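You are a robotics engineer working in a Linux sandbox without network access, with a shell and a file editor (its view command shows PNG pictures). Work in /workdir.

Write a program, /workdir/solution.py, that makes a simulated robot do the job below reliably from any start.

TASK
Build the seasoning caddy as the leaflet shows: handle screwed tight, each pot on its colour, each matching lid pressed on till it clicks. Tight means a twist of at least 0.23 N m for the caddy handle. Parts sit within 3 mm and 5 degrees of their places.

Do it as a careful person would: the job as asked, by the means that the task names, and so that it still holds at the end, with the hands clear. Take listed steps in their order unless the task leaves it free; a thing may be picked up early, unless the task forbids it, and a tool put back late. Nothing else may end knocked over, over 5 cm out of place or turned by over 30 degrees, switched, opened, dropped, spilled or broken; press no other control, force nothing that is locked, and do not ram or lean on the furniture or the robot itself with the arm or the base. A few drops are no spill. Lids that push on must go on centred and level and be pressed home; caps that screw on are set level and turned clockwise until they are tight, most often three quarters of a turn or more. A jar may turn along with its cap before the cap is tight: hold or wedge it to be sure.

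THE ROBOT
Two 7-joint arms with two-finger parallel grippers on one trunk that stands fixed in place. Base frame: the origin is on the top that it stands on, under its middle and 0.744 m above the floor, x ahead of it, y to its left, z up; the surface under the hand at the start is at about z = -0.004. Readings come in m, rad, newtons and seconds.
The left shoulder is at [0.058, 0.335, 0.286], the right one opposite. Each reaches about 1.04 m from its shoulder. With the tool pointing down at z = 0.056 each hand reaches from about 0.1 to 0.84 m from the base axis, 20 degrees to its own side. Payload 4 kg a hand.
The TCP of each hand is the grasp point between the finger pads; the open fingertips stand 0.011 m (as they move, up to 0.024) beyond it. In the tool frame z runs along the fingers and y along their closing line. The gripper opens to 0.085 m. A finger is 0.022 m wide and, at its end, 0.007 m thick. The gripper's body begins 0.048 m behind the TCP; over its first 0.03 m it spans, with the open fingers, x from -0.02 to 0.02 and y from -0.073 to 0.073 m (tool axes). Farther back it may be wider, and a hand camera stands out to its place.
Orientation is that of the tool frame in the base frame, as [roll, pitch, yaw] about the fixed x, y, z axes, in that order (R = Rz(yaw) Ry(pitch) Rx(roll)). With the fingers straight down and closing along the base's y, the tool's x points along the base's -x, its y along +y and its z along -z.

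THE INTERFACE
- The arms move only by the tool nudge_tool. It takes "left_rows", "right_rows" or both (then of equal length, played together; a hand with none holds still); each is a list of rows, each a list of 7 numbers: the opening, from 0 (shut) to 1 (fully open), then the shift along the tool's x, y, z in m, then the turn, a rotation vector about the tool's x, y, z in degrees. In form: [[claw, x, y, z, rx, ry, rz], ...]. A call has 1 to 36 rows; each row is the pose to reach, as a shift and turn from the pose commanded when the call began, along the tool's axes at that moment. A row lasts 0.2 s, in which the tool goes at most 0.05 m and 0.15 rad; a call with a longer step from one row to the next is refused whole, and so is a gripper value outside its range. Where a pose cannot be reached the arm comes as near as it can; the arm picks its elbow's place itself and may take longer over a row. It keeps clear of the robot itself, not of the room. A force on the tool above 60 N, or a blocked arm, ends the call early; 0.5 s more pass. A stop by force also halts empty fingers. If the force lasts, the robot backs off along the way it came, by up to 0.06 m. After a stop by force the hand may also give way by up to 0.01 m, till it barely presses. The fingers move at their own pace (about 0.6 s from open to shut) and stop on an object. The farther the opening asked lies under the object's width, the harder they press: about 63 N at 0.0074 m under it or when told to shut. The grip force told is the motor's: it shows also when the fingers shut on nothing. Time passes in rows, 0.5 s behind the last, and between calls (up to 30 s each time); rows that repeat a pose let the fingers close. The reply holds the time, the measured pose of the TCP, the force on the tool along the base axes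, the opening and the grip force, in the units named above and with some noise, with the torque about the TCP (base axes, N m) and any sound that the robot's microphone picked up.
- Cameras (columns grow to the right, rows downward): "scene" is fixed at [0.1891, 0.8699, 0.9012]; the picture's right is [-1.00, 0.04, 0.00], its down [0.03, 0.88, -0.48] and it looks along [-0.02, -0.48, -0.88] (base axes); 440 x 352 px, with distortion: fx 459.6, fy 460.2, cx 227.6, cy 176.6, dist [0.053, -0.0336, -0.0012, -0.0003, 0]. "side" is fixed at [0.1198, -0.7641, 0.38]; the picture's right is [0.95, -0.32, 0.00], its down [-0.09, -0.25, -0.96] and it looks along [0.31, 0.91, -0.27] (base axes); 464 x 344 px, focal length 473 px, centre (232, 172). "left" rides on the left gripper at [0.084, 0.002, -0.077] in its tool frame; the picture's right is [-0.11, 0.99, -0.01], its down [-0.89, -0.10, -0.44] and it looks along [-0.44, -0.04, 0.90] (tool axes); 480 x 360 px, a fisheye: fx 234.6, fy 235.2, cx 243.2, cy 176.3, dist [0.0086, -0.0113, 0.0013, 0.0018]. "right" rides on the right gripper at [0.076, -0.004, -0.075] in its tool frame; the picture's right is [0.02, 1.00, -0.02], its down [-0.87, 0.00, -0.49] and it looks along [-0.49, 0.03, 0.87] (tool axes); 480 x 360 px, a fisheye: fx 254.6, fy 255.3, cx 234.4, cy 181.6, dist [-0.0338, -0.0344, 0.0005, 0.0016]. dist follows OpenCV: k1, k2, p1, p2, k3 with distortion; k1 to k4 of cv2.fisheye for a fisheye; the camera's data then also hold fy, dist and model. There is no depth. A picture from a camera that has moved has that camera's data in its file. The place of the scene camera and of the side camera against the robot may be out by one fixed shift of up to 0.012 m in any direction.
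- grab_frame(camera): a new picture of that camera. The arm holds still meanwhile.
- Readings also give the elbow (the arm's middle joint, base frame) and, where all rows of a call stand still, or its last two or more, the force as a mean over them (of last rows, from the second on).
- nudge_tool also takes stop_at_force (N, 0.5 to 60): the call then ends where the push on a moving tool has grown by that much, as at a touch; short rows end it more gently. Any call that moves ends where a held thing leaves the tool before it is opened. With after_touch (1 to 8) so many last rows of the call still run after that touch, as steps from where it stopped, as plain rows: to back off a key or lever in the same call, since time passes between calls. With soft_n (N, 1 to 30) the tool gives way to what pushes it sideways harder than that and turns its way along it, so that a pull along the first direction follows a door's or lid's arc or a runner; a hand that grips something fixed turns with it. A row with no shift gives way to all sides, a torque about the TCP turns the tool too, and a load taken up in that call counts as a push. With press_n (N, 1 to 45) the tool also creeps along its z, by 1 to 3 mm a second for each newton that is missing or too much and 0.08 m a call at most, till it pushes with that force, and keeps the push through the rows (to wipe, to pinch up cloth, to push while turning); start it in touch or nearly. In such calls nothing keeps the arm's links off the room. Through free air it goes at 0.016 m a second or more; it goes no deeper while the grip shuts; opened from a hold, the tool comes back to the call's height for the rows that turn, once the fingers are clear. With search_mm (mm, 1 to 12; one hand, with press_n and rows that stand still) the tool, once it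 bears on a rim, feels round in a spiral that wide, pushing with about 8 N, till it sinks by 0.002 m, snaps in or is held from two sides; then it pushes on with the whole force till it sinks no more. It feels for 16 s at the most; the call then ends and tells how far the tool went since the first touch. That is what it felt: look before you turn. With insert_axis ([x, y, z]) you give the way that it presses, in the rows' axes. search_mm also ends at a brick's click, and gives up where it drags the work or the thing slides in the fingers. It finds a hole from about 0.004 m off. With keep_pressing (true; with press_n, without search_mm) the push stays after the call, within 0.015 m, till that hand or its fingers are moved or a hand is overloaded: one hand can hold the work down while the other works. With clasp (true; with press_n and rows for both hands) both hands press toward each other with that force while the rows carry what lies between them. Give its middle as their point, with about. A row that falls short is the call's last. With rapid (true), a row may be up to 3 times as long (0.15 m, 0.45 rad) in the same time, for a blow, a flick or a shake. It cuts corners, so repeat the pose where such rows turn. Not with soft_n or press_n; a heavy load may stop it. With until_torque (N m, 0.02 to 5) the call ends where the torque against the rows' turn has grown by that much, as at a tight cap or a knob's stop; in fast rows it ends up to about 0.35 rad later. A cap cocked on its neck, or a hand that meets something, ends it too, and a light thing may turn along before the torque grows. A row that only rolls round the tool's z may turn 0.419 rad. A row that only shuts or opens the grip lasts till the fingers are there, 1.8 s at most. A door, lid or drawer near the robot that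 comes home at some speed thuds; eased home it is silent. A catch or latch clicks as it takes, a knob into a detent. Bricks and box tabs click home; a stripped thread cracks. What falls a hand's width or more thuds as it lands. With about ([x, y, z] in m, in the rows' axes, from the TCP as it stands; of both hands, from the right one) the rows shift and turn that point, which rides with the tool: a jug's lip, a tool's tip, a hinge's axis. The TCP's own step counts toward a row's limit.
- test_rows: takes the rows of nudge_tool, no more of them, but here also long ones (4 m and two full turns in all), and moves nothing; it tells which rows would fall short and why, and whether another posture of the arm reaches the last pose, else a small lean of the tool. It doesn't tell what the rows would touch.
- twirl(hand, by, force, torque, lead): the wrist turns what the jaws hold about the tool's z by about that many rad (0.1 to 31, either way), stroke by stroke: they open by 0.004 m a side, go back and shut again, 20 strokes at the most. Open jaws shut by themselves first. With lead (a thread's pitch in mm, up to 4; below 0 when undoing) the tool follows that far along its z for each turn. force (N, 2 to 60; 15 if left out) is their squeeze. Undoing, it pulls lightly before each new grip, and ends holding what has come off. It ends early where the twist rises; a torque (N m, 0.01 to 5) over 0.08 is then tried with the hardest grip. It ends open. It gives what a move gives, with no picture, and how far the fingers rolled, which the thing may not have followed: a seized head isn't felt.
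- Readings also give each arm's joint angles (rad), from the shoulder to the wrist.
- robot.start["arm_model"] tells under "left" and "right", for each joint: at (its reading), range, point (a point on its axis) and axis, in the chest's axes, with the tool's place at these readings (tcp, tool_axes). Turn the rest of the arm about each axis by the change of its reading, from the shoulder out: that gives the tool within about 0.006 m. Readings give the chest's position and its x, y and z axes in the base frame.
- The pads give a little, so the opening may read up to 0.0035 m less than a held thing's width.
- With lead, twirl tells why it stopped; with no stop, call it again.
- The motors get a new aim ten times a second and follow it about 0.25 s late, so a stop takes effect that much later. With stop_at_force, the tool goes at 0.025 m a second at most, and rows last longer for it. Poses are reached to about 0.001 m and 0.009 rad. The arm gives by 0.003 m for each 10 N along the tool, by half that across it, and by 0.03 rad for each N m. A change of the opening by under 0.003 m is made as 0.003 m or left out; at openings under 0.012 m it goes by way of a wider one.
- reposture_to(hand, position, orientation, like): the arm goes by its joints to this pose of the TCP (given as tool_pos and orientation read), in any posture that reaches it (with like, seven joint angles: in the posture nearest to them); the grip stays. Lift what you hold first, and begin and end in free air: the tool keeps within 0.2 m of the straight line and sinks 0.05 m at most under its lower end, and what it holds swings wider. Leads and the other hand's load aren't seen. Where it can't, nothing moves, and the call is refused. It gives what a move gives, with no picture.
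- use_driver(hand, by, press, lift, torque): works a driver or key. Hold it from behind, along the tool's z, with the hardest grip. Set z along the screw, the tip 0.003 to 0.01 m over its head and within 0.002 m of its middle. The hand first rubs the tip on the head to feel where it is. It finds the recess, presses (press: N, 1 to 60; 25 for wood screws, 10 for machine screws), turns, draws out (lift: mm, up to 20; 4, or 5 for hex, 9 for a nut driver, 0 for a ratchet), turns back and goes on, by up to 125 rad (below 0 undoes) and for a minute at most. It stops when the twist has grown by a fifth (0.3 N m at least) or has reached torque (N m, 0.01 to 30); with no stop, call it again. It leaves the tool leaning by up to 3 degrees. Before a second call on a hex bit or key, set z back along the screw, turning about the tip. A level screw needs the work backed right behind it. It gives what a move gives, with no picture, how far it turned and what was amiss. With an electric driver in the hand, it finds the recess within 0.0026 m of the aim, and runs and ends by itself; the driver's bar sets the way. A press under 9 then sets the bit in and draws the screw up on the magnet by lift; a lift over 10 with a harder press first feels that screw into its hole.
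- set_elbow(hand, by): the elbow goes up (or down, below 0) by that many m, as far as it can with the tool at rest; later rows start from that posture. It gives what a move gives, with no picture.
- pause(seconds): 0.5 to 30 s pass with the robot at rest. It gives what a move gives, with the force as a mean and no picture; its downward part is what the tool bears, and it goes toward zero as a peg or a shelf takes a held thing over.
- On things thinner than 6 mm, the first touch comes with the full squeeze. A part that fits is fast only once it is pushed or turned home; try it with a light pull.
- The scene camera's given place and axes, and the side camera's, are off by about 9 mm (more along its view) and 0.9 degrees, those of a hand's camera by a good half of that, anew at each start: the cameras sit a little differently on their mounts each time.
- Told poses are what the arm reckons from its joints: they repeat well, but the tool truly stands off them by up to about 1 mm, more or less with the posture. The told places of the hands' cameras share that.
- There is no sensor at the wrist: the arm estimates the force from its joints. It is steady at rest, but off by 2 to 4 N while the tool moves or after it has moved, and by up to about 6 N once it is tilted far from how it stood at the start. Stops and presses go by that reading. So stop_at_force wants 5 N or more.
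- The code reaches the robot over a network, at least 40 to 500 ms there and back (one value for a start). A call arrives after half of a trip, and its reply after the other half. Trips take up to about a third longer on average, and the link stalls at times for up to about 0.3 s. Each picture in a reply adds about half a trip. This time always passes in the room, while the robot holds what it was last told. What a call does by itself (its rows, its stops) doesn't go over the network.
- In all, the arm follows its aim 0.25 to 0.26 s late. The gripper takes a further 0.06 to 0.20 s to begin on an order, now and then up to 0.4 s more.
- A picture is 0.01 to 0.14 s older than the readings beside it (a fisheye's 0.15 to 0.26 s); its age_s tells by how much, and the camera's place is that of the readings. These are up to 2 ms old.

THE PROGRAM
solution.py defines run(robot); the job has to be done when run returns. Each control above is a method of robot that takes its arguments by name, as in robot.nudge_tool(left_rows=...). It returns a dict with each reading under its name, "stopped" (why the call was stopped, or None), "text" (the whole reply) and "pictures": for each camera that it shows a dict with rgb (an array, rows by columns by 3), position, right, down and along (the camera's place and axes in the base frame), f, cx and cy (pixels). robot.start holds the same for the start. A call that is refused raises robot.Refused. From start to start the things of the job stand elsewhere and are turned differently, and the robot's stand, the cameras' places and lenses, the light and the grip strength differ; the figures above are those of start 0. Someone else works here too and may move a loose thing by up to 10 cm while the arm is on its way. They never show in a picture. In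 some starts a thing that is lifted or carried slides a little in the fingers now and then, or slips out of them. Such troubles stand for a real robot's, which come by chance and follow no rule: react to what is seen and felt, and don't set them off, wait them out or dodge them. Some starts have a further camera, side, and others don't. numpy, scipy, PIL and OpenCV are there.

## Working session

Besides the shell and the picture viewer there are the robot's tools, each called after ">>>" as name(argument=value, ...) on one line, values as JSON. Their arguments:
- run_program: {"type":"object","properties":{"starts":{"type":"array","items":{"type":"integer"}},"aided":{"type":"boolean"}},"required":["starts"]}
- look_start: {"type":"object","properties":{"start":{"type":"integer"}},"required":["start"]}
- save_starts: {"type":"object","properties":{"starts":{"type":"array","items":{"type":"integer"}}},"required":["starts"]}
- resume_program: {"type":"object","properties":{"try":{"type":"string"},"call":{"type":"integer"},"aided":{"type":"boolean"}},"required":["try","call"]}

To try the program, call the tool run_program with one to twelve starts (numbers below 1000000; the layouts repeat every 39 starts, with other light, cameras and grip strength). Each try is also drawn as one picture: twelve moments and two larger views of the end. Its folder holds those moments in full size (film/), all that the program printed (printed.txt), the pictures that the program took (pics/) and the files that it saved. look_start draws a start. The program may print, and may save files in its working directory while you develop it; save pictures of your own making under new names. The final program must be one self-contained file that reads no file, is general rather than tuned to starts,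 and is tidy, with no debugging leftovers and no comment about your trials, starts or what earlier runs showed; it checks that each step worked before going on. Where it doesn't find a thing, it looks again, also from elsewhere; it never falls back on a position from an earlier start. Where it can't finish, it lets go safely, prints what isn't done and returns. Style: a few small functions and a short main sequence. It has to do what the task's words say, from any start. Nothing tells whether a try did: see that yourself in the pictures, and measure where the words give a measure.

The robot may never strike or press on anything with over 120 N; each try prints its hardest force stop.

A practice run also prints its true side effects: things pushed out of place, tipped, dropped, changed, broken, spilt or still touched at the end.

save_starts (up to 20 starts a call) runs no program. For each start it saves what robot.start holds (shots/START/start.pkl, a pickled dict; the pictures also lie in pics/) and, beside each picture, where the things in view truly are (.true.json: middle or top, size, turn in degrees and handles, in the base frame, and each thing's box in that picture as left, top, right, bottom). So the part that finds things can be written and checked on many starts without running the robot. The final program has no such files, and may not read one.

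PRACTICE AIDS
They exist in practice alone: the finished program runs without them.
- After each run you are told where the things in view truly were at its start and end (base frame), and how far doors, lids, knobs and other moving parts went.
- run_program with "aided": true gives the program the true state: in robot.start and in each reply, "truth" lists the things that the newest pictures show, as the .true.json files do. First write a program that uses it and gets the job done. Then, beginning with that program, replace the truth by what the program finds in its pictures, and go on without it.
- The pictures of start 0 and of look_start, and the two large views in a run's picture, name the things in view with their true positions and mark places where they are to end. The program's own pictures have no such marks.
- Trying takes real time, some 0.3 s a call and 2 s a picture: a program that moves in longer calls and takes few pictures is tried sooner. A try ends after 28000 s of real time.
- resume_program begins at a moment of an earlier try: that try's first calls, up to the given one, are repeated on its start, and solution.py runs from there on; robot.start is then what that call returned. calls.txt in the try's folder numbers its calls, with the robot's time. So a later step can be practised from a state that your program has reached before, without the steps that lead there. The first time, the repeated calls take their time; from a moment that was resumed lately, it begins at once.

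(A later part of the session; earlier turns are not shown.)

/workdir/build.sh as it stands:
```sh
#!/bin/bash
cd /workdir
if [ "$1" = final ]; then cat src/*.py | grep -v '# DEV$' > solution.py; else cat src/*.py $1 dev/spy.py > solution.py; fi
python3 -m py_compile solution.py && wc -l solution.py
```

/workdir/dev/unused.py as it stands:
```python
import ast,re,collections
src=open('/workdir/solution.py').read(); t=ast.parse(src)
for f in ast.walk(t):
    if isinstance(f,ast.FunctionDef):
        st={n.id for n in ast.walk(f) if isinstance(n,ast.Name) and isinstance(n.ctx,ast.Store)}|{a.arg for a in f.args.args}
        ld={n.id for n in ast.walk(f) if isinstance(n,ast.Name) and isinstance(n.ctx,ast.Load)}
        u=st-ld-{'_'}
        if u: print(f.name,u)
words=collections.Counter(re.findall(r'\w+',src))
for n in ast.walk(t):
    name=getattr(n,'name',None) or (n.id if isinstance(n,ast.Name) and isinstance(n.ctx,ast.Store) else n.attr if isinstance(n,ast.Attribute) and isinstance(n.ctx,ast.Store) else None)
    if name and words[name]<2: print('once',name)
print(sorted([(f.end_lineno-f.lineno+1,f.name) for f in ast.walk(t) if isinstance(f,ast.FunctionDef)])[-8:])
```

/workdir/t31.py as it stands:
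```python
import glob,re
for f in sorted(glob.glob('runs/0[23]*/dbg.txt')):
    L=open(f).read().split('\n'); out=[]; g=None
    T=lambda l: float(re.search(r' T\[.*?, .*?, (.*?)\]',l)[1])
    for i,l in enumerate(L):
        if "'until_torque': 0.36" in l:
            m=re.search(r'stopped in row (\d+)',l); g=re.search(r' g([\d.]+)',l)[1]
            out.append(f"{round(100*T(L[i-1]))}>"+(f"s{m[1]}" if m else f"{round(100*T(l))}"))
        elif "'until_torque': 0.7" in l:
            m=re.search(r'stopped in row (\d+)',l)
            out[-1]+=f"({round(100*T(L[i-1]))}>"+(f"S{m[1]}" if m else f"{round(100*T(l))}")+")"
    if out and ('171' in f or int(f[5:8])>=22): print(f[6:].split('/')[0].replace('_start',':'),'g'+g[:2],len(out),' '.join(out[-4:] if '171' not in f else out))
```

>>> run_program(starts=[171,150])

```text
start 171: the program ran to its end; ended at 2072 s after 918 calls; force stops 0; side effects: none; picture: runs/034_start171/film.png
truly, at the start (base frame, m): caddy base middle [0.298, -0.167, 0.041], turned -101.0 degrees; wooden spacer middle [0.234, -0.061, 0.014], turned 99.0 degrees; four hole plate middle [0.38, -0.475, 0.013], turned 10.0 degrees; red seasoning pot middle [0.228, 0.083, 0.031], turned 31.0 degrees; white seasoning pot middle [0.258, 0.194, 0.02], turned -113.0 degrees; green seasoning pot middle [0.465, 0.061, 0.031], turned 28.0 degrees; yellow seasoning pot middle [0.414, -0.04, 0.031], turned -18.0 degrees; caddy handle middle [0.202, -0.375, 0.01], turned 166.0 degrees; red pot lid middle [0.426, -0.358, 0.015], turned -124.0 degrees; white pot lid middle [0.157, -0.12, 0.005], turned -31.0 degrees; green pot lid middle [0.238, -0.538, 0.005], turned 130.0 degrees; yellow pot lid middle [0.344, 0.147, 0.015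], turned -80.0 degrees; bamboo board middle [0.335, -0.175, -0.003], turned -92.0 degrees; caddy leaflet middle [0.595, -0.615, 0.131], turned -93.0 degrees
truly, at the end (base frame, m): caddy base middle [0.32, -0.237, 0.041], turned -100.0 degrees; wooden spacer middle [0.319, -0.237, 0.031], turned -76.0 degrees; four hole plate middle [0.32, -0.237, 0.054], turned 79.0 degrees; red seasoning pot middle [0.292, -0.196, 0.044], turned -22.0 degrees; white seasoning pot middle [0.281, -0.265, 0.044], turned -1.0 degrees; green seasoning pot middle [0.346, -0.275, 0.044], turned 34.0 degrees; yellow seasoning pot middle [0.359, -0.21, 0.044], turned 27.0 degrees; caddy handle middle [0.32, -0.237, 0.099], turned 133.0 degrees; red pot lid middle [0.292, -0.196, 0.08], turned -10.0 degrees; white pot lid middle [0.281, -0.265, 0.08], turned 86.0 degrees; green pot lid middle [0.346, -0.275, 0.08], turned -36.0 degrees; yellow pot lid middle [0.359, -0.21, 0.08], turned -19.0 degrees; bamboo board middle [0.337, -0.175, -0.003], turned -92.0 degrees; tea towel middle [0.28, -0.756, 0.012], its own corners [[0.317, -0.674, 0.002], [0.387, -0.805, -0.001], [0.256, -0.783, 0.04], [0.222, -0.649, -0.008]], 27% lying open
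The caddy is built.
real 1936 cpu 108 MB 275

start 150: the program ran to its end; ended at 1845 s after 936 calls; force stops 0; side effects: none; picture: runs/034_start150/film.png
truly, at the start (base frame, m): caddy base middle [0.246, -0.212, 0.054], turned -105.0 degrees; wooden spacer middle [0.128, -0.393, 0.013], turned -67.0 degrees; four hole plate middle [0.333, -0.5, 0.023], turned 87.0 degrees; yellow seasoning pot middle [0.26, 0.14, 0.032], turned -126.0 degrees; white seasoning pot middle [0.414, -0.014, 0.042], turned 64.0 degrees; red seasoning pot middle [0.208, 0.02, 0.042], turned -153.0 degrees; green seasoning pot middle [0.143, 0.139, 0.036], turned 91.0 degrees; caddy handle middle [0.082, -0.41, 0.014], turned -69.0 degrees; yellow pot lid middle [0.426, -0.148, 0.022], turned -44.0 degrees; white pot lid middle [0.12, 0.017, 0.015], turned 24.0 degrees; red pot lid middle [0.392, -0.275, 0.026], turned 75.0 degrees; green pot lid middle [0.164, -0.604, 0.015], turned -54.0 degrees; bamboo board middle [0.284, -0.229, 0.005], turned -91.0 degrees; yellow t-shirt middle [0.263, 0.339, 0.032], its own corners (two of the hem, then the upper outer ends) [[0.267, 0.26, 0.001], [0.259, 0.332, 0.001], [0.363, 0.387, 0.001], [0.186, 0.285, 0.001]], the middle of its top edge [0.287, 0.422, 0.005], 21% lying open
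truly, at the end (base frame, m): caddy base middle [0.249, -0.212, 0.054], turned -104.0 degrees; wooden spacer middle [0.249, -0.213, 0.042], turned -15.0 degrees; four hole plate middle [0.249, -0.212, 0.068], turned 166.0 degrees; yellow seasoning pot middle [0.223, -0.169, 0.057], turned 62.0 degrees; white seasoning pot middle [0.204, -0.24, 0.057], turned -142.0 degrees; red seasoning pot middle [0.276, -0.257, 0.057], turned 101.0 degrees; green seasoning pot middle [0.293, -0.186, 0.057], turned -169.0 degrees; caddy handle middle [0.249, -0.212, 0.118], turned 63.0 degrees; yellow pot lid middle [0.223, -0.169, 0.097], turned -115.0 degrees; white pot lid middle [0.204, -0.24, 0.097], turned 5.0 degrees; red pot lid middle [0.276, -0.257, 0.097], turned -126.0 degrees; green pot lid middle [0.293, -0.186, 0.097], turned 74.0 degrees; bamboo board middle [0.284, -0.231, 0.005], turned -91.0 degrees; yellow t-shirt middle [0.263, 0.339, 0.032], its own corners (two of the hem, then the upper outer ends) [[0.267, 0.26, 0.001], [0.259, 0.332, 0.001], [0.363, 0.387, 0.001], [0.186, 0.285, 0.001]], the middle of its top edge [0.287, 0.422, 0.005], 21% lying open; showcase leaflet middle [0.546, 0.739, 0.423], turned -91.0 degrees
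The caddy is built.
real 1746 cpu 134 MB 268
```

```bash
cd /workdir && python3 t31.py | tail -2; grep -n "STROKE\|SOUGHT\|SQUAR\|^The " runs/034_start171/dbg.txt | cut -c1-170; grep -n "\* caddy" runs/034_start171/dbg.txt | cut -c1-100 | awk 'NR%3==1' | head -40
```

```text
34:150 g33 11 -9>-13 -16>2 -9>2 -3>s24(-12>S11)
34:171 g38 12 15>11 6>-3 3>7 8>6 5>6 15>15 -5>13 4>6 13>9 3>1 17>s12(20>49) -4>s3(0>39)
172:* caddy SOUGHT base pic28 [ 0.3216 -0.238   0.0418] tilt0.0  0.96
323:* SOUGHT handle pic47 [ 0.3452 -0.4641  0.013 ] tilt83.8  0.74
417:STROKE 159 False [ 0.3 -0.3 -2.8] 
424:STROKE 159 False [ 0.3  0.  -0.1] 
431:STROKE 160 False [-0.2 -0.5  0.7] 
438:STROKE 160 False [0.4 0.  0.5] 
445:STROKE 159 False [-0.3 -0.1 -1.8] 
470:STROKE 160 False [-0.2 -0.5 -0.9] 
477:STROKE 159 False [ 0.2 -0.1  1.1] 
484:STROKE 160 False [ 0.2  0.1 -0.3] 
491:STROKE 159 False [0.  0.  1.3] 
498:STROKE 159 False [ 0.1 -0.3  2.3] 
525:STROKE 69 False [ 0.6  0.  -3.1] []
534:STROKE 18 True [ 0.8  0.5 -1.4] []
732:* SOUGHT white pot pic87 [0.2556 0.1944 0.0183] tilt0.0  0.58
1086:The caddy is built.
171:* caddy base pic28 [ 0.2955 -0.1666  0.0418] tilt0.0  0.006
198:* caddy base pic31 [ 0.3218 -0.2381  0.0417] tilt0.0  0.94
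251:* caddy base pic38 [ 0.32   -0.2376  0.0417] tilt0.0  0.98
370:* caddy base pic53 [ 0.3209 -0.2375  0.0418] tilt0.0  0.85
405:* caddy base pic58 [ 0.321  -0.238   0.0419] tilt0.0  0.83
547:* caddy base pic64 [ 0.3172 -0.2371  0.0416] tilt0.0  0.8
605:* caddy base pic71 [ 0.3176 -0.236   0.0415] tilt0.0  0.82
662:* caddy base pic78 [ 0.3175 -0.236   0.0415] tilt0.0  0.81
717:* caddy base pic85 [ 0.3176 -0.2364  0.0417] tilt0.0  0.77
790:* caddy base pic94 [ 0.3175 -0.2364  0.0417] tilt0.0  0.77
827:* caddy base pic100 [ 0.3178 -0.2361  0.0415] tilt0.0  0.78
882:* caddy base pic107 [ 0.3186 -0.2363  0.0418] tilt0.0  0.84
943:* caddy base pic114 [ 0.3176 -0.236   0.0416] tilt0.0  0.71
1001:* caddy base pic121 [ 0.3183 -0.2363  0.0412] tilt0.0  0.72
1064:* caddy base pic128 [ 0.319  -0.2362  0.0418] tilt0.0  0.78
```

```bash
cd /workdir && ./build.sh final && python3 dev/unused.py; awk 'length>120' solution.py; grep -n "DEV\|dbg\|note(\|open(" solution.py; python3 -c "import solution"; python3 -m pyflakes solution.py 2>/dev/null; cp solution.py dev/final_035.py; rm -rf dev/src_035; cp -r src dev/src_035
```

```text
1481 solution.py
once numpy
[(19, 'strain'), (19, 'transfer'), (20, 'make_strokes'), (20, 'outline'), (21, 'pick'), (22, 'track_caddy'), (29, 'fit'), (33, 'locate')]
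```

>>> run_program(starts=[176,177,178,179,180,181,182,183,184,185])

```text
start 176: the program ran to its end; ended at 1979 s after 914 calls; force stops 0; side effects: none; picture: runs/035_start176/film.png
truly, at the start (base frame, m): caddy base middle [0.24, 0.091, 0.054], turned -85.0 degrees; wooden spacer middle [0.21, -0.017, 0.024], turned -152.0 degrees; four hole plate middle [0.327, -0.174, 0.023], turned 88.0 degrees; red seasoning pot middle [0.164, 0.265, 0.042], turned 127.0 degrees; white seasoning pot middle [0.406, 0.163, 0.042], turned 106.0 degrees; yellow seasoning pot middle [0.325, 0.417, 0.042], turned -61.0 degrees; green seasoning pot middle [0.348, 0.251, 0.042], turned -7.0 degrees; caddy handle middle [0.081, -0.168, 0.014], turned 42.0 degrees; red pot lid middle [0.177, -0.221, 0.025], turned -77.0 degrees; white pot lid middle [0.113, 0.148, 0.015], turned -101.0 degrees; yellow pot lid middle [0.202, 0.447, 0.017], turned -98.0 degrees; green pot lid middle [0.396, -0.005, 0.025], turned -55.0 degrees; bamboo board middle [0.284, 0.085, 0.005], turned -91.0 degrees; yellow t-shirt middle [0.267, 0.654, 0.031], its own corners (two of the hem, then the upper outer ends) [[0.27, 0.575, 0.001], [0.263, 0.647, 0.001], [0.367, 0.701, 0.0], [0.189, 0.601, 0.0]], the middle of its top edge [0.291, 0.737, 0.004], 21% lying open
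truly, at the end (base frame, m): caddy base middle [0.239, 0.093, 0.054], turned -87.0 degrees; wooden spacer middle [0.24, 0.093, 0.042], turned -67.0 degrees; four hole plate middle [0.24, 0.093, 0.068], turned 92.0 degrees; red seasoning pot middle [0.2, 0.129, 0.057], turned 27.0 degrees; white seasoning pot middle [0.203, 0.055, 0.057], turned 4.0 degrees; yellow seasoning pot middle [0.279, 0.058, 0.057], turned -137.0 degrees; green seasoning pot middle [0.275, 0.132, 0.057], turned 65.0 degrees; caddy handle middle [0.239, 0.093, 0.119], turned -176.0 degrees; red pot lid middle [0.2, 0.129, 0.098], turned 65.0 degrees; white pot lid middle [0.203, 0.055, 0.098], turned -108.0 degrees; yellow pot lid middle [0.279, 0.058, 0.098], turned -96.0 degrees; green pot lid middle [0.275, 0.132, 0.098], turned 166.0 degrees; bamboo board middle [0.285, 0.087, 0.005], turned -91.0 degrees; yellow t-shirt middle [0.267, 0.654, 0.031], its own corners (two of the hem, then the upper outer ends) [[0.27, 0.575, 0.001], [0.263, 0.647, 0.001], [0.367, 0.701, 0.0], [0.189, 0.601, 0.0]], the middle of its top edge [0.291, 0.737, 0.004], 21% lying open
The caddy is built.

start 177: the program ran to its end; ended at 3482 s after 1322 calls; force stops 0; side effects: none; picture: runs/035_start177/film.png
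truly, at the start (base frame, m): caddy base middle [0.319, -0.157, 0.041], turned -87.0 degrees; wooden spacer middle [0.206, -0.124, 0.003], turned 31.0 degrees; four hole plate middle [0.416, -0.433, 0.013], turned 170.0 degrees; red seasoning pot middle [0.165, 0.047, 0.014], turned 88.0 degrees; white seasoning pot middle [0.42, 0.155, 0.031], turned 163.0 degrees; yellow seasoning pot middle [0.404, 0.035, 0.031], turned 126.0 degrees; green seasoning pot middle [0.292, 0.19, 0.02], turned 27.0 degrees; caddy handle middle [0.202, -0.41, 0.004], turned -117.0 degrees; red pot lid middle [0.269, -0.481, 0.015], turned 28.0 degrees; white pot lid middle [0.403, -0.291, 0.015], turned -57.0 degrees; yellow pot lid middle [0.485, -0.041, 0.015], turned 3.0 degrees; green pot lid middle [0.339, 0.065, 0.015], turned -12.0 degrees; caddy leaflet middle [0.631, -0.59, 0.125], turned -86.0 degrees; bamboo board middle [0.363, -0.166, -0.004], turned -89.0 degrees; yellow t-shirt middle [0.322, 0.401, 0.022], its own corners (two of the hem, then the upper outer ends) [[0.329, 0.322, -0.008], [0.318, 0.394, -0.008], [0.42, 0.452, -0.009], [0.247, 0.345, -0.009]], the middle of its top edge [0.343, 0.485, -0.005], 21% lying open
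truly, at the end (base frame, m): caddy base middle [0.324, -0.155, 0.041], turned -85.0 degrees; wooden spacer middle [0.324, -0.155, 0.031], turned 15.0 degrees; four hole plate middle [0.324, -0.156, 0.054], turned 5.0 degrees; red seasoning pot middle [0.287, -0.125, 0.044], turned -105.0 degrees; white seasoning pot middle [0.294, -0.191, 0.044], turned -69.0 degrees; yellow seasoning pot middle [0.361, -0.185, 0.044], turned 104.0 degrees; green seasoning pot middle [0.355, -0.118, 0.044], turned -63.0 degrees; caddy handle middle [0.324, -0.155, 0.101], turned -10.0 degrees; red pot lid middle [0.287, -0.125, 0.081], turned 108.0 degrees; white pot lid middle [0.294, -0.191, 0.081], turned 12.0 degrees; yellow pot lid middle [0.361, -0.185, 0.081], turned 57.0 degrees; green pot lid middle [0.355, -0.118, 0.081], turned 99.0 degrees; bamboo board middle [0.365, -0.165, -0.004], turned -89.0 degrees; yellow t-shirt middle [0.322, 0.401, 0.022], its own corners (two of the hem, then the upper outer ends) [[0.329, 0.322, -0.008], [0.318, 0.394, -0.008], [0.42, 0.452, -0.009], [0.247, 0.345, -0.009]], the middle of its top edge [0.343, 0.485, -0.005], 21% lying open
The spacer: it is not where it was.
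The spacer: it is not where it was.
The red pot: it has been moved.
The caddy is built.

start 178: the program ran to its end; ended at 2430 s after 1045 calls; force stops 0; side effects: none; picture: runs/035_start178/film.png
truly, at the start (base frame, m): caddy base middle [0.311, 0.248, 0.047], turned -86.0 degrees; wooden spacer middle [0.24, 0.138, 0.018], turned 73.0 degrees; four hole plate middle [0.405, 0.016, 0.017], turned 90.0 degrees; yellow seasoning pot middle [0.447, 0.362, 0.036], turned 41.0 degrees; white seasoning pot middle [0.223, 0.609, 0.026], turned -60.0 degrees; green seasoning pot middle [0.345, 0.416, 0.036], turned -112.0 degrees; red seasoning pot middle [0.178, 0.322, 0.026], turned -25.0 degrees; caddy handle middle [0.257, 0.05, 0.019], turned -109.0 degrees; yellow pot lid middle [0.446, 0.184, 0.02], turned -121.0 degrees; white pot lid middle [0.4, 0.536, 0.02], turned -84.0 degrees; green pot lid middle [0.272, 0.431, 0.02], turned -28.0 degrees; red pot lid middle [0.237, -0.122, 0.011], turned 7.0 degrees; bamboo board middle [0.345, 0.251, 0.0], turned -86.0 degrees; caddy leaflet middle [0.649, -0.164, 0.122], turned -86.0 degrees; tea towel middle [0.355, -0.331, 0.015], its own corners [[0.382, -0.246, 0.006], [0.467, -0.368, 0.002], [0.334, -0.361, 0.043], [0.286, -0.231, -0.004]], 27% lying open
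truly, at the end (base frame, m): caddy base middle [0.308, 0.25, 0.047], turned -85.0 degrees; wooden spacer middle [0.308, 0.25, 0.036], turned -16.0 degrees; four hole plate middle [0.308, 0.25, 0.061], turned -85.0 degrees; yellow seasoning pot middle [0.27, 0.282, 0.05], turned 17.0 degrees; white seasoning pot middle [0.276, 0.212, 0.05], turned -157.0 degrees; green seasoning pot middle [0.347, 0.217, 0.05], turned -53.0 degrees; red seasoning pot middle [0.341, 0.288, 0.05], turned 14.0 degrees; caddy handle middle [0.308, 0.25, 0.11], turned 93.0 degrees; yellow pot lid middle [0.27, 0.282, 0.09], turned -111.0 degrees; white pot lid middle [0.276, 0.212, 0.09], turned 180.0 degrees; green pot lid middle [0.347, 0.217, 0.09], turned 77.0 degrees; red pot lid middle [0.341, 0.288, 0.09], turned -27.0 degrees; bamboo board middle [0.346, 0.25, 0.0], turned -86.0 degrees; tea towel middle [0.355, -0.331, 0.015], its own corners [[0.382, -0.246, 0.006], [0.467, -0.368, 0.002], [0.334, -0.361, 0.043], [0.286, -0.231, -0.004]], 27% lying open
The caddy is built.

start 179: the program ran to its end; ended at 1984 s after 960 calls; force stops 0; side effects: none; picture: runs/035_start179/film.png
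truly, at the start (base frame, m): caddy base middle [0.302, -0.229, 0.048], turned -92.0 degrees; wooden spacer middle [0.166, -0.202, 0.01], turned 71.0 degrees; four hole plate middle [0.369, -0.461, 0.02], turned -163.0 degrees; red seasoning pot middle [0.175, 0.009, 0.027], turned -123.0 degrees; white seasoning pot middle [0.238, 0.152, 0.027], turned 79.0 degrees; green seasoning pot middle [0.449, -0.306, 0.038], turned -172.0 degrees; yellow seasoning pot middle [0.438, 0.045, 0.038], turned -13.0 degrees; caddy handle middle [0.196, -0.38, 0.018], turned -85.0 degrees; red pot lid middle [0.143, -0.532, 0.012], turned -36.0 degrees; white pot lid middle [0.177, -0.285, 0.012], turned 12.0 degrees; green pot lid middle [0.429, -0.111, 0.022], turned -65.0 degrees; yellow pot lid middle [0.385, 0.166, 0.012], turned -83.0 degrees; caddy leaflet middle [0.567, -0.652, 0.129], turned -90.0 degrees; bamboo board middle [0.334, -0.23, 0.004], turned -92.0 degrees
truly, at the end (base frame, m): caddy base middle [0.302, -0.231, 0.048], turned -93.0 degrees; wooden spacer middle [0.301, -0.231, 0.037], turned 61.0 degrees; four hole plate middle [0.302, -0.231, 0.061], turned 87.0 degrees; red seasoning pot middle [0.27, -0.196, 0.05], turned -103.0 degrees; white seasoning pot middle [0.268, -0.262, 0.05], turned 81.0 degrees; green seasoning pot middle [0.334, -0.267, 0.05], turned 16.0 degrees; yellow seasoning pot middle [0.337, -0.2, 0.05], turned 122.0 degrees; caddy handle middle [0.302, -0.231, 0.106], turned 106.0 degrees; red pot lid middle [0.27, -0.196, 0.087], turned 142.0 degrees; white pot lid middle [0.268, -0.262, 0.087], turned 142.0 degrees; green pot lid middle [0.334, -0.267, 0.087], turned 8.0 degrees; yellow pot lid middle [0.337, -0.2, 0.087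], turned 35.0 degrees; bamboo board middle [0.336, -0.23, 0.004], turned -92.0 degrees; yellow t-shirt middle [0.319, 0.356, 0.03], its own corners (two of the hem, then the upper outer ends) [[0.321, 0.277, 0.0], [0.315, 0.349, 0.0], [0.42, 0.401, -0.001], [0.24, 0.305, -0.001]], the middle of its top edge [0.346, 0.439, 0.003], 21% lying open
The yellow lid: the fingers missed it.
The caddy is built.

start 180: the program ran to its end; ended at 1759 s after 912 calls; force stops 0; side effects: none; picture: runs/035_start180/film.png
truly, at the start (base frame, m): caddy base middle [0.338, 0.117, 0.05], turned -87.0 degrees; wooden spacer middle [0.191, -0.011, 0.007], turned 86.0 degrees; four hole plate middle [0.394, -0.135, 0.02], turned 93.0 degrees; red seasoning pot middle [0.205, 0.23, 0.028], turned -159.0 degrees; white seasoning pot middle [0.472, 0.302, 0.039], turned 159.0 degrees; green seasoning pot middle [0.435, 0.42, 0.039], turned 164.0 degrees; yellow seasoning pot middle [0.472, 0.206, 0.039], turned -65.0 degrees; caddy handle middle [0.279, -0.03, 0.022], turned -48.0 degrees; red pot lid middle [0.206, -0.16, 0.023], turned -159.0 degrees; white pot lid middle [0.193, 0.343, 0.012], turned 21.0 degrees; green pot lid middle [0.401, 0.311, 0.023], turned 69.0 degrees; yellow pot lid middle [0.454, 0.011, 0.023], turned 175.0 degrees; yellow t-shirt middle [0.363, 0.681, 0.03], its own corners (two of the hem, then the upper outer ends) [[0.362, 0.602, -0.001], [0.359, 0.674, -0.001], [0.465, 0.723, -0.001], [0.283, 0.632, -0.001]], the middle of its top edge [0.391, 0.763, 0.003], 21% lying open; bamboo board middle [0.356, 0.11, 0.003], turned -94.0 degrees
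truly, at the end (base frame, m): caddy base middle [0.341, 0.114, 0.05], turned -90.0 degrees; wooden spacer middle [0.341, 0.113, 0.039], turned 52.0 degrees; four hole plate middle [0.341, 0.114, 0.063], turned 90.0 degrees; red seasoning pot middle [0.307, 0.149, 0.052], turned 45.0 degrees; white seasoning pot middle [0.306, 0.079, 0.052], turned 94.0 degrees; green seasoning pot middle [0.378, 0.078, 0.052], turned -55.0 degrees; yellow seasoning pot middle [0.377, 0.148, 0.052], turned -146.0 degrees; caddy handle middle [0.341, 0.114, 0.111], turned -151.0 degrees; red pot lid middle [0.307, 0.149, 0.091], turned -87.0 degrees; white pot lid middle [0.306, 0.079, 0.091], turned -95.0 degrees; green pot lid middle [0.378, 0.078, 0.091], turned -111.0 degrees; yellow pot lid middle [0.377, 0.148, 0.091], turned 155.0 degrees; bamboo board middle [0.358, 0.109, 0.003], turned -94.0 degrees; tea towel middle [0.274, -0.466, 0.018], its own corners [[0.314, -0.386, 0.008], [0.379, -0.519, 0.005], [0.25, -0.492, 0.046], [0.221, -0.357, -0.001]], 27% lying open
The caddy is built.

start 181: the program ran to its end; ended at 2010 s after 922 calls; force stops 0; side effects: none; picture: runs/035_start181/film.png
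truly, at the start (base frame, m): caddy base middle [0.271, -0.339, 0.048], turned -95.0 degrees; wooden spacer middle [0.144, -0.268, 0.007], turned 176.0 degrees; four hole plate middle [0.331, -0.596, 0.016], turned -11.0 degrees; yellow seasoning pot middle [0.39, -0.238, 0.036], turned -108.0 degrees; white seasoning pot middle [0.412, 0.019, 0.032], turned 56.0 degrees; green seasoning pot middle [0.318, -0.002, 0.036], turned 113.0 degrees; red seasoning pot middle [0.236, -0.147, 0.036], turned 73.0 degrees; caddy handle middle [0.263, -0.456, 0.018], turned -130.0 degrees; yellow pot lid middle [0.449, -0.331, 0.015], turned -153.0 degrees; white pot lid middle [0.142, -0.079, 0.008], turned 3.0 degrees; green pot lid middle [0.374, -0.467, 0.018], turned 40.0 degrees; red pot lid middle [0.179, -0.691, 0.015], turned -164.0 degrees; caddy leaflet middle [0.5, -0.786, 0.116], turned -95.0 degrees; bamboo board middle [0.305, -0.342, -0.002], turned -95.0 degrees; yellow t-shirt middle [0.326, 0.239, 0.024], its own corners (two of the hem, then the upper outer ends) [[0.323, 0.16, -0.006], [0.322, 0.233, -0.006], [0.429, 0.278, -0.006], [0.244, 0.192, -0.006]], the middle of its top edge [0.357, 0.32, -0.002], 21% lying open
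truly, at the end (base frame, m): caddy base middle [0.273, -0.338, 0.048], turned -95.0 degrees; wooden spacer middle [0.273, -0.338, 0.036], turned 70.0 degrees; four hole plate middle [0.273, -0.338, 0.063], turned -5.0 degrees; yellow seasoning pot middle [0.238, -0.295, 0.051], turned -41.0 degrees; white seasoning pot middle [0.23, -0.373, 0.051], turned 61.0 degrees; green seasoning pot middle [0.309, -0.382, 0.051], turned 54.0 degrees; red seasoning pot middle [0.314, -0.303, 0.051], turned 95.0 degrees; caddy handle middle [0.273, -0.338, 0.116], turned 8.0 degrees; yellow pot lid middle [0.238, -0.295, 0.094], turned -8.0 degrees; white pot lid middle [0.23, -0.373, 0.094], turned -46.0 degrees; green pot lid middle [0.309, -0.382, 0.094], turned -146.0 degrees; red pot lid middle [0.314, -0.303, 0.094], turned -75.0 degrees; bamboo board middle [0.307, -0.342, -0.002], turned -95.0 degrees
The red pot: it has been moved.
The caddy is built.

start 182: the program ran to its end; ended at 2010 s after 993 calls; force stops 0; side effects: none; picture: runs/035_start182/film.png
truly, at the start (base frame, m): caddy base middle [0.352, 0.244, 0.047], turned -100.0 degrees; wooden spacer middle [0.18, 0.356, 0.007], turned -134.0 degrees; four hole plate middle [0.397, 0.015, 0.017], turned -171.0 degrees; yellow seasoning pot middle [0.539, 0.161, 0.019], turned -96.0 degrees; white seasoning pot middle [0.348, 0.362, 0.036], turned 109.0 degrees; red seasoning pot middle [0.443, 0.543, 0.036], turned -12.0 degrees; green seasoning pot middle [0.433, 0.426, 0.036], turned -145.0 degrees; caddy handle middle [0.219, 0.11, 0.013], turned -165.0 degrees; yellow pot lid middle [0.316, 0.576, 0.016], turned -8.0 degrees; white pot lid middle [0.188, 0.452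, 0.009], turned -132.0 degrees; red pot lid middle [0.217, -0.04, 0.016], turned 7.0 degrees; green pot lid middle [0.506, 0.266, 0.014], turned -31.0 degrees; bamboo board middle [0.358, 0.239, 0.0], turned -91.0 degrees; yellow t-shirt middle [0.329, 0.784, 0.026], its own corners (two of the hem, then the upper outer ends) [[0.333, 0.705, -0.004], [0.325, 0.777, -0.004], [0.428, 0.832, -0.004], [0.252, 0.73, -0.004]], the middle of its top edge [0.352, 0.867, -0.001], 21% lying open; caddy leaflet middle [0.599, -0.24, 0.13], turned -89.0 degrees
truly, at the end (base frame, m): caddy base middle [0.351, 0.244, 0.047], turned -100.0 degrees; wooden spacer middle [0.351, 0.244, 0.036], turned -166.0 degrees; four hole plate middle [0.352, 0.244, 0.061], turned -100.0 degrees; yellow seasoning pot middle [0.323, 0.285, 0.05], turned 29.0 degrees; white seasoning pot middle [0.311, 0.216, 0.05], turned 78.0 degrees; red seasoning pot middle [0.38, 0.203, 0.05], turned -29.0 degrees; green seasoning pot middle [0.393, 0.272, 0.05], turned -83.0 degrees; caddy handle middle [0.351, 0.244, 0.109], turned -149.0 degrees; yellow pot lid middle [0.323, 0.285, 0.089], turned -140.0 degrees; white pot lid middle [0.311, 0.216, 0.089], turned 48.0 degrees; red pot lid middle [0.38, 0.203, 0.089], turned -161.0 degrees; green pot lid middle [0.393, 0.272, 0.089], turned -57.0 degrees; bamboo board middle [0.359, 0.239, 0.0], turned -91.0 degrees; tea towel middle [0.31, -0.366, 0.015], its own corners [[0.345, -0.284, 0.005], [0.418, -0.413, 0.002], [0.287, -0.393, 0.043], [0.25, -0.26, -0.005]], 27% lying open
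The handle: it slipped out of the fingers.
The green lid: it slipped out of the fingers.
The red lid: it slipped out of the fingers.
The caddy is built.

start 183: the program ran to its end; ended at 1865 s after 856 calls; force stops 0; side effects: none; picture: runs/035_start183/film.png
truly, at the start (base frame, m): caddy base middle [0.311, 0.247, 0.047], turned -96.0 degrees; wooden spacer middle [0.233, 0.091, 0.018], turned -37.0 degrees; four hole plate middle [0.381, 0.013, 0.017], turned -73.0 degrees; red seasoning pot middle [0.2, 0.438, 0.036], turned -177.0 degrees; white seasoning pot middle [0.442, 0.153, 0.036], turned -84.0 degrees; yellow seasoning pot middle [0.387, 0.481, 0.036], turned 69.0 degrees; green seasoning pot middle [0.316, 0.391, 0.036], turned 78.0 degrees; caddy handle middle [0.11, 0.217, 0.008], turned -10.0 degrees; red pot lid middle [0.224, -0.128, 0.009], turned -130.0 degrees; white pot lid middle [0.237, 0.384, 0.019], turned 118.0 degrees; yellow pot lid middle [0.335, 0.117, 0.019], turned 74.0 degrees; green pot lid middle [0.457, 0.404, 0.019], turned -13.0 degrees; bamboo board middle [0.331, 0.248, -0.001], turned -89.0 degrees; caddy leaflet middle [0.598, -0.224, 0.12], turned -92.0 degrees
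truly, at the end (base frame, m): caddy base middle [0.309, 0.247, 0.047], turned -95.0 degrees; wooden spacer middle [0.309, 0.247, 0.036], turned -163.0 degrees; four hole plate middle [0.309, 0.247, 0.061], turned -5.0 degrees; red seasoning pot middle [0.276, 0.286, 0.05], turned -127.0 degrees; white seasoning pot middle [0.271, 0.215, 0.05], turned 142.0 degrees; yellow seasoning pot middle [0.342, 0.207, 0.05], turned 83.0 degrees; green seasoning pot middle [0.349, 0.28, 0.05], turned 140.0 degrees; caddy handle middle [0.309, 0.247, 0.112], turned 26.0 degrees; red pot lid middle [0.276, 0.286, 0.091], turned -22.0 degrees; white pot lid middle [0.271, 0.215, 0.091], turned 172.0 degrees; yellow pot lid middle [0.342, 0.207, 0.091], turned 121.0 degrees; green pot lid middle [0.349, 0.28, 0.091], turned 102.0 degrees; bamboo board middle [0.332, 0.248, -0.001], turned -89.0 degrees; tea towel middle [0.309, -0.335, 0.014], its own corners [[0.341, -0.251, 0.004], [0.419, -0.377, 0.001], [0.287, -0.363, 0.042], [0.246, -0.231, -0.005]], 27% lying open
The handle: it slipped out of the fingers.
The white lid: it has been moved.
The caddy is built.

start 184: the program ran to its end; ended at 1956 s after 901 calls; force stops 0; side effects: none; picture: runs/035_start184/film.png
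truly, at the start (base frame, m): caddy base middle [0.319, -0.205, 0.045], turned -99.0 degrees; wooden spacer middle [0.235, -0.373, 0.018], turned 5.0 degrees; four hole plate middle [0.373, -0.552, 0.014], turned 20.0 degrees; yellow seasoning pot middle [0.392, 0.134, 0.035], turned 73.0 degrees; white seasoning pot middle [0.395, 0.071, 0.035], turned -79.0 degrees; red seasoning pot middle [0.138, 0.007, 0.024], turned 143.0 degrees; green seasoning pot middle [0.425, -0.048, 0.035], turned 126.0 degrees; caddy handle middle [0.184, -0.199, 0.008], turned -148.0 degrees; yellow pot lid middle [0.174, 0.12, 0.019], turned 165.0 degrees; white pot lid middle [0.143, -0.074, 0.008], turned 97.0 degrees; red pot lid middle [0.2, -0.515, 0.008], turned -35.0 degrees; green pot lid middle [0.471, -0.304, 0.019], turned -137.0 degrees; bamboo board middle [0.334, -0.184, 0.0], turned -84.0 degrees; caddy leaflet middle [0.639, -0.603, 0.137], turned -84.0 degrees; yellow t-shirt middle [0.242, 0.377, 0.026], its own corners (two of the hem, then the upper outer ends) [[0.255, 0.299, -0.004], [0.239, 0.37, -0.004], [0.334, 0.437, -0.005], [0.172, 0.314, -0.005]], the middle of its top edge [0.255, 0.463, -0.001], 21% lying open
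truly, at the end (base frame, m): caddy base middle [0.319, -0.205, 0.045], turned -96.0 degrees; wooden spacer middle [0.32, -0.204, 0.035], turned 77.0 degrees; four hole plate middle [0.32, -0.204, 0.058], turned 174.0 degrees; yellow seasoning pot middle [0.288, -0.167, 0.048], turned 87.0 degrees; white seasoning pot middle [0.283, -0.234, 0.048], turned 166.0 degrees; red seasoning pot middle [0.349, -0.242, 0.048], turned 134.0 degrees; green seasoning pot middle [0.357, -0.175, 0.048], turned 159.0 degrees; caddy handle middle [0.319, -0.205, 0.105], turned -128.0 degrees; yellow pot lid middle [0.288, -0.167, 0.086], turned -154.0 degrees; white pot lid middle [0.283, -0.234, 0.086], turned 19.0 degrees; red pot lid middle [0.349, -0.242, 0.086], turned 113.0 degrees; green pot lid middle [0.357, -0.175, 0.086], turned -96.0 degrees; bamboo board middle [0.336, -0.183, 0.0], turned -84.0 degrees
The plate: it slipped out of the fingers.
The caddy is built.

start 185: the program ran to its end; ended at 2347 s after 985 calls; force stops 0; side effects: none; picture: runs/035_start185/film.png
truly, at the start (base frame, m): caddy base middle [0.301, 0.148, 0.055], turned -87.0 degrees; wooden spacer middle [0.175, 0.001, 0.01], turned 73.0 degrees; four hole plate middle [0.355, -0.178, 0.023], turned 176.0 degrees; yellow seasoning pot middle [0.484, 0.167, 0.038], turned -135.0 degrees; white seasoning pot middle [0.394, 0.496, 0.032], turned -86.0 degrees; green seasoning pot middle [0.183, 0.393, 0.032], turned 104.0 degrees; red seasoning pot middle [0.165, 0.245, 0.032], turned 173.0 degrees; caddy handle middle [0.168, 0.124, 0.015], turned -158.0 degrees; yellow pot lid middle [0.43, 0.029, 0.026], turned -113.0 degrees; white pot lid middle [0.369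, 0.274, 0.026], turned 120.0 degrees; green pot lid middle [0.289, 0.303, 0.026], turned 116.0 degrees; red pot lid middle [0.22, -0.214, 0.02], turned 61.0 degrees; bamboo board middle [0.33, 0.131, 0.005], turned -93.0 degrees; yellow t-shirt middle [0.331, 0.7, 0.032], its own corners (two of the hem, then the upper outer ends) [[0.331, 0.621, 0.001], [0.326, 0.693, 0.001], [0.432, 0.744, 0.001], [0.251, 0.649, 0.001]], the middle of its top edge [0.358, 0.782, 0.005], 21% lying open; caddy leaflet middle [0.561, -0.332, 0.139], turned -93.0 degrees
truly, at the end (base frame, m): caddy base middle [0.305, 0.15, 0.055], turned -87.0 degrees; wooden spacer middle [0.306, 0.149, 0.043], turned -36.0 degrees; four hole plate middle [0.305, 0.149, 0.069], turned 93.0 degrees; yellow seasoning pot middle [0.265, 0.185, 0.058], turned 156.0 degrees; white seasoning pot middle [0.27, 0.109, 0.058], turned 127.0 degrees; green seasoning pot middle [0.346, 0.113, 0.058], turned 19.0 degrees; red seasoning pot middle [0.34, 0.188, 0.058], turned -107.0 degrees; caddy handle middle [0.305, 0.15, 0.12], turned -54.0 degrees; yellow pot lid middle [0.265, 0.185, 0.099], turned -163.0 degrees; white pot lid middle [0.27, 0.109, 0.099], turned 111.0 degrees; green pot lid middle [0.346, 0.113, 0.099], turned -127.0 degrees; red pot lid middle [0.34, 0.188, 0.099], turned 81.0 degrees; bamboo board middle [0.332, 0.134, 0.005], turned -93.0 degrees; tea towel middle [0.262, -0.448, 0.02], its own corners [[0.301, -0.367, 0.01], [0.369, -0.499, 0.007], [0.238, -0.474, 0.048], [0.207, -0.34, 0.001]], 27% lying open; caddy leaflet middle [0.561, -0.332, 0.139], turned -93.0 degrees
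The green lid: it slipped out of the fingers.
The caddy is built.
```

View /workdir/runs/035_start177/film.png

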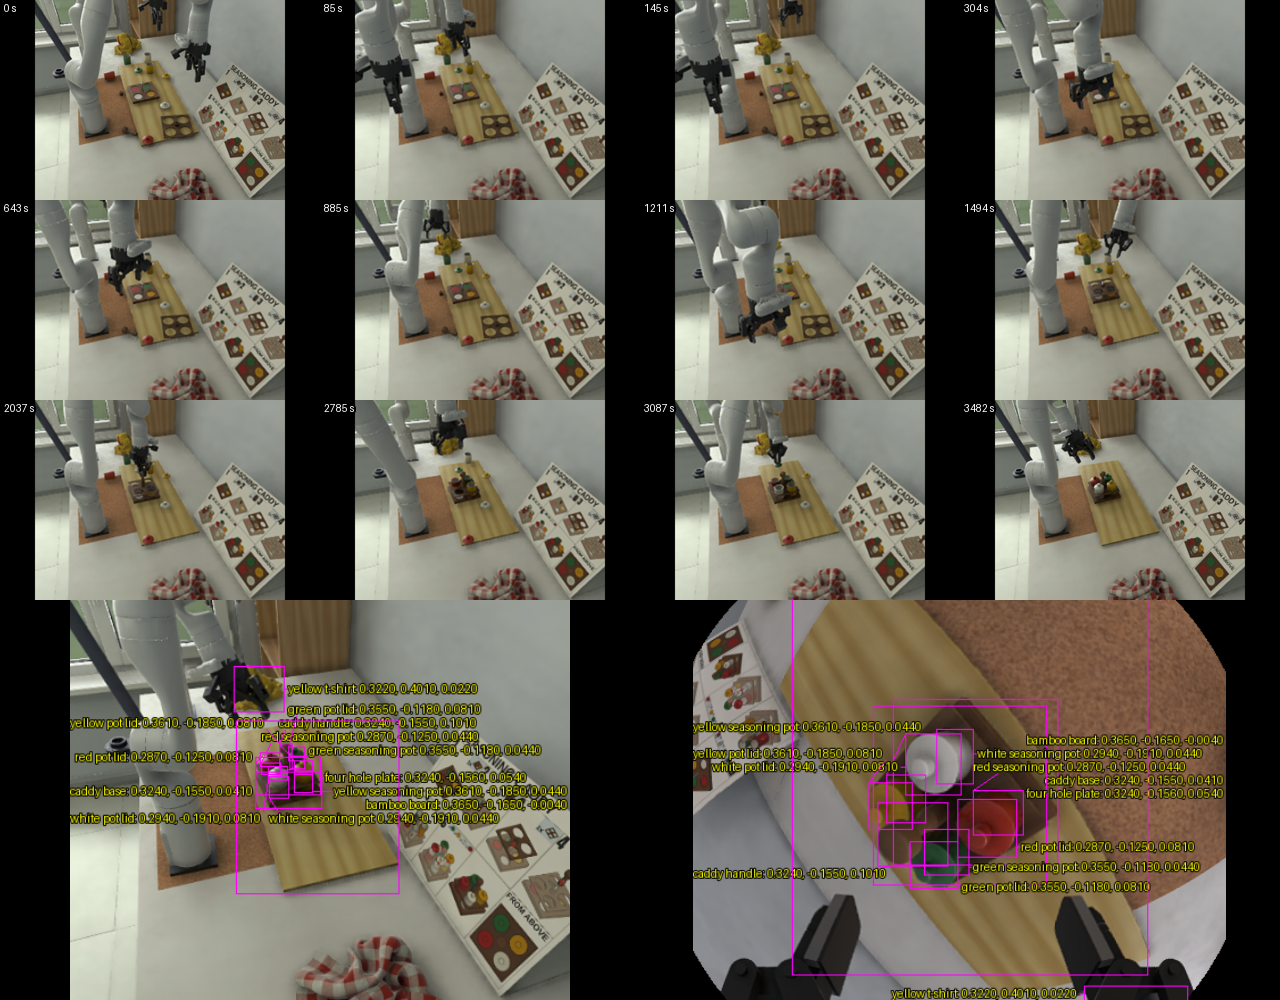

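View /workdir/runs/035_start182/film.png

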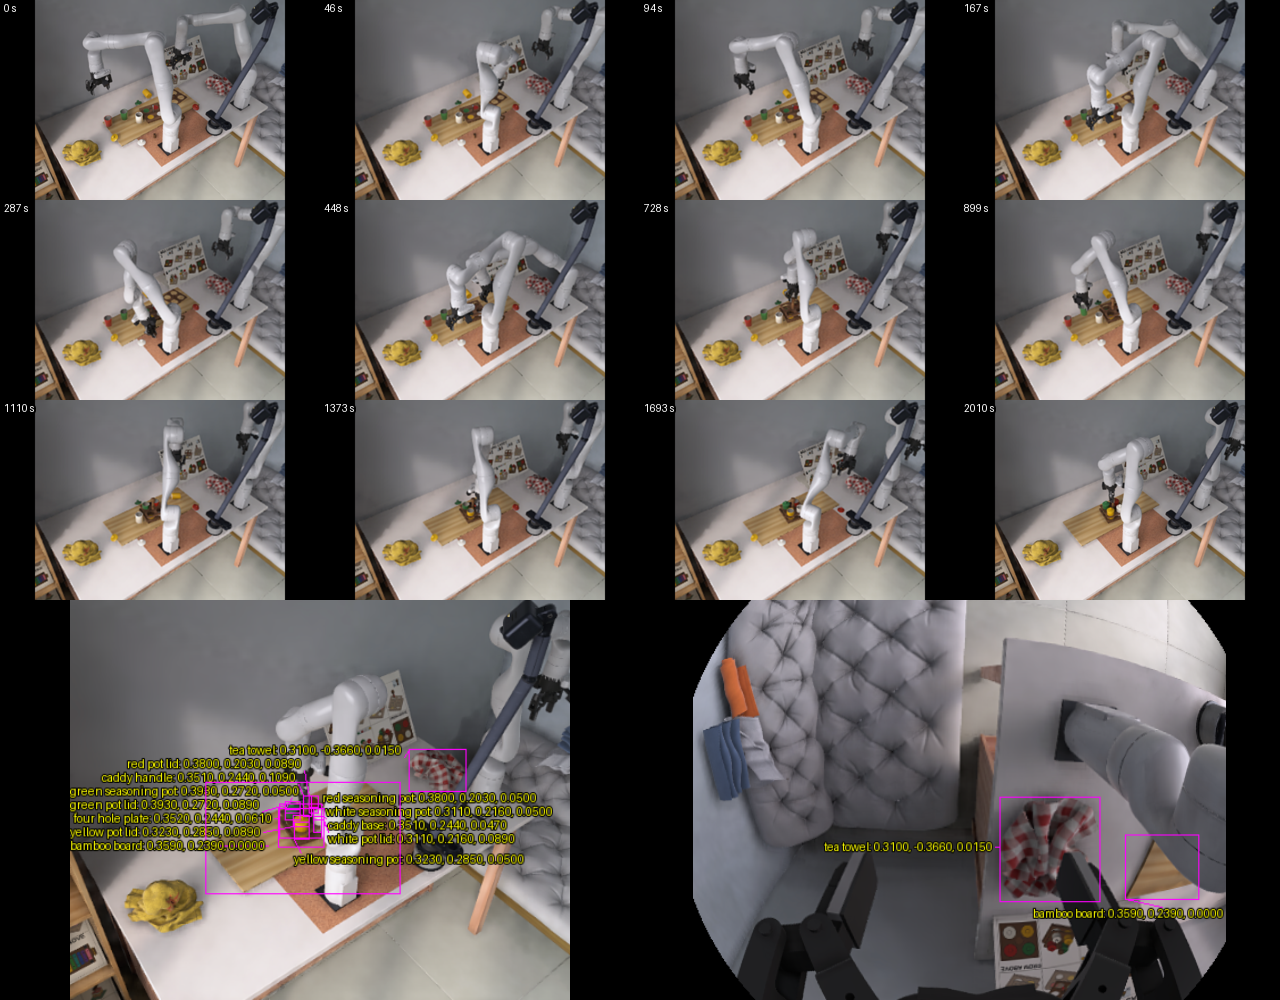

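```bash
cd /workdir && ls runs/035_start182 && head -c 900 runs/035_start182/calls.txt; echo; for s in 176 177 178 179 180 181 182 183 184 185; do echo $s $(grep -ci "thud" runs/035_start$s/calls.txt) $(grep -ci "crack" runs/035_start$s/calls.txt) $(grep -ci "click\|snap" runs/035_start$s/calls.txt) $(grep -c "until_torque" runs/035_start$s/calls.txt); done; cmp solution.py dev/final_035.py
```

```text
calls.txt
film
film.png
pics
printed.txt
solution.py
1 6.4 s reposture_to
2 12.7 s reposture_to
3 18.2 s reposture_to
4 24.0 s reposture_to
5 29.7 s reposture_to
6 30.5 s nudge_tool
7 30.5 s grab_frame
8 32.7 s reposture_to
9 33.5 s nudge_tool
10 34.3 s nudge_tool
11 34.3 s grab_frame
12 35.2 s nudge_tool
13 40.5 s reposture_to
14 45.7 s reposture_to
15 46.5 s nudge_tool
16 47.2 s nudge_tool
17 47.3 s grab_frame
18 48.2 s nudge_tool
19 50.6 s reposture_to
20 53.0 s reposture_to
21 53.7 s nudge_tool
22 54.5 s nudge_tool
23 54.6 s grab_frame
24 57.3 s reposture_to
25 58.1 s nudge_tool
26 58.9 s nudge_tool
27 58.9 s grab_frame
28 59.8 s nudge_tool
29 63.4 s reposture_to
30 64.1 s nudge_tool
31 64.2 s grab_frame
32 68.0 s reposture_to
33 69.0 s nudge_tool
34 69.1 s grab_frame
35 73.7 s reposture_to
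36 74.4 s nudge_tool
37 74.5 s grab_frame
38 79.0 s reposture_to
39 79.8 s nudge_tool
40 79.9 s grab_frame
41 84.1 s reposture_to
42 88.3 s repostu
176 0 0 0 0
177 0 0 0 0
178 0 0 0 0
179 0 0 0 0
180 0 0 0 0
181 0 0 0 0
182 0 0 0 0
183 0 0 0 0
184 0 0 0 0
185 0 0 0 0
```

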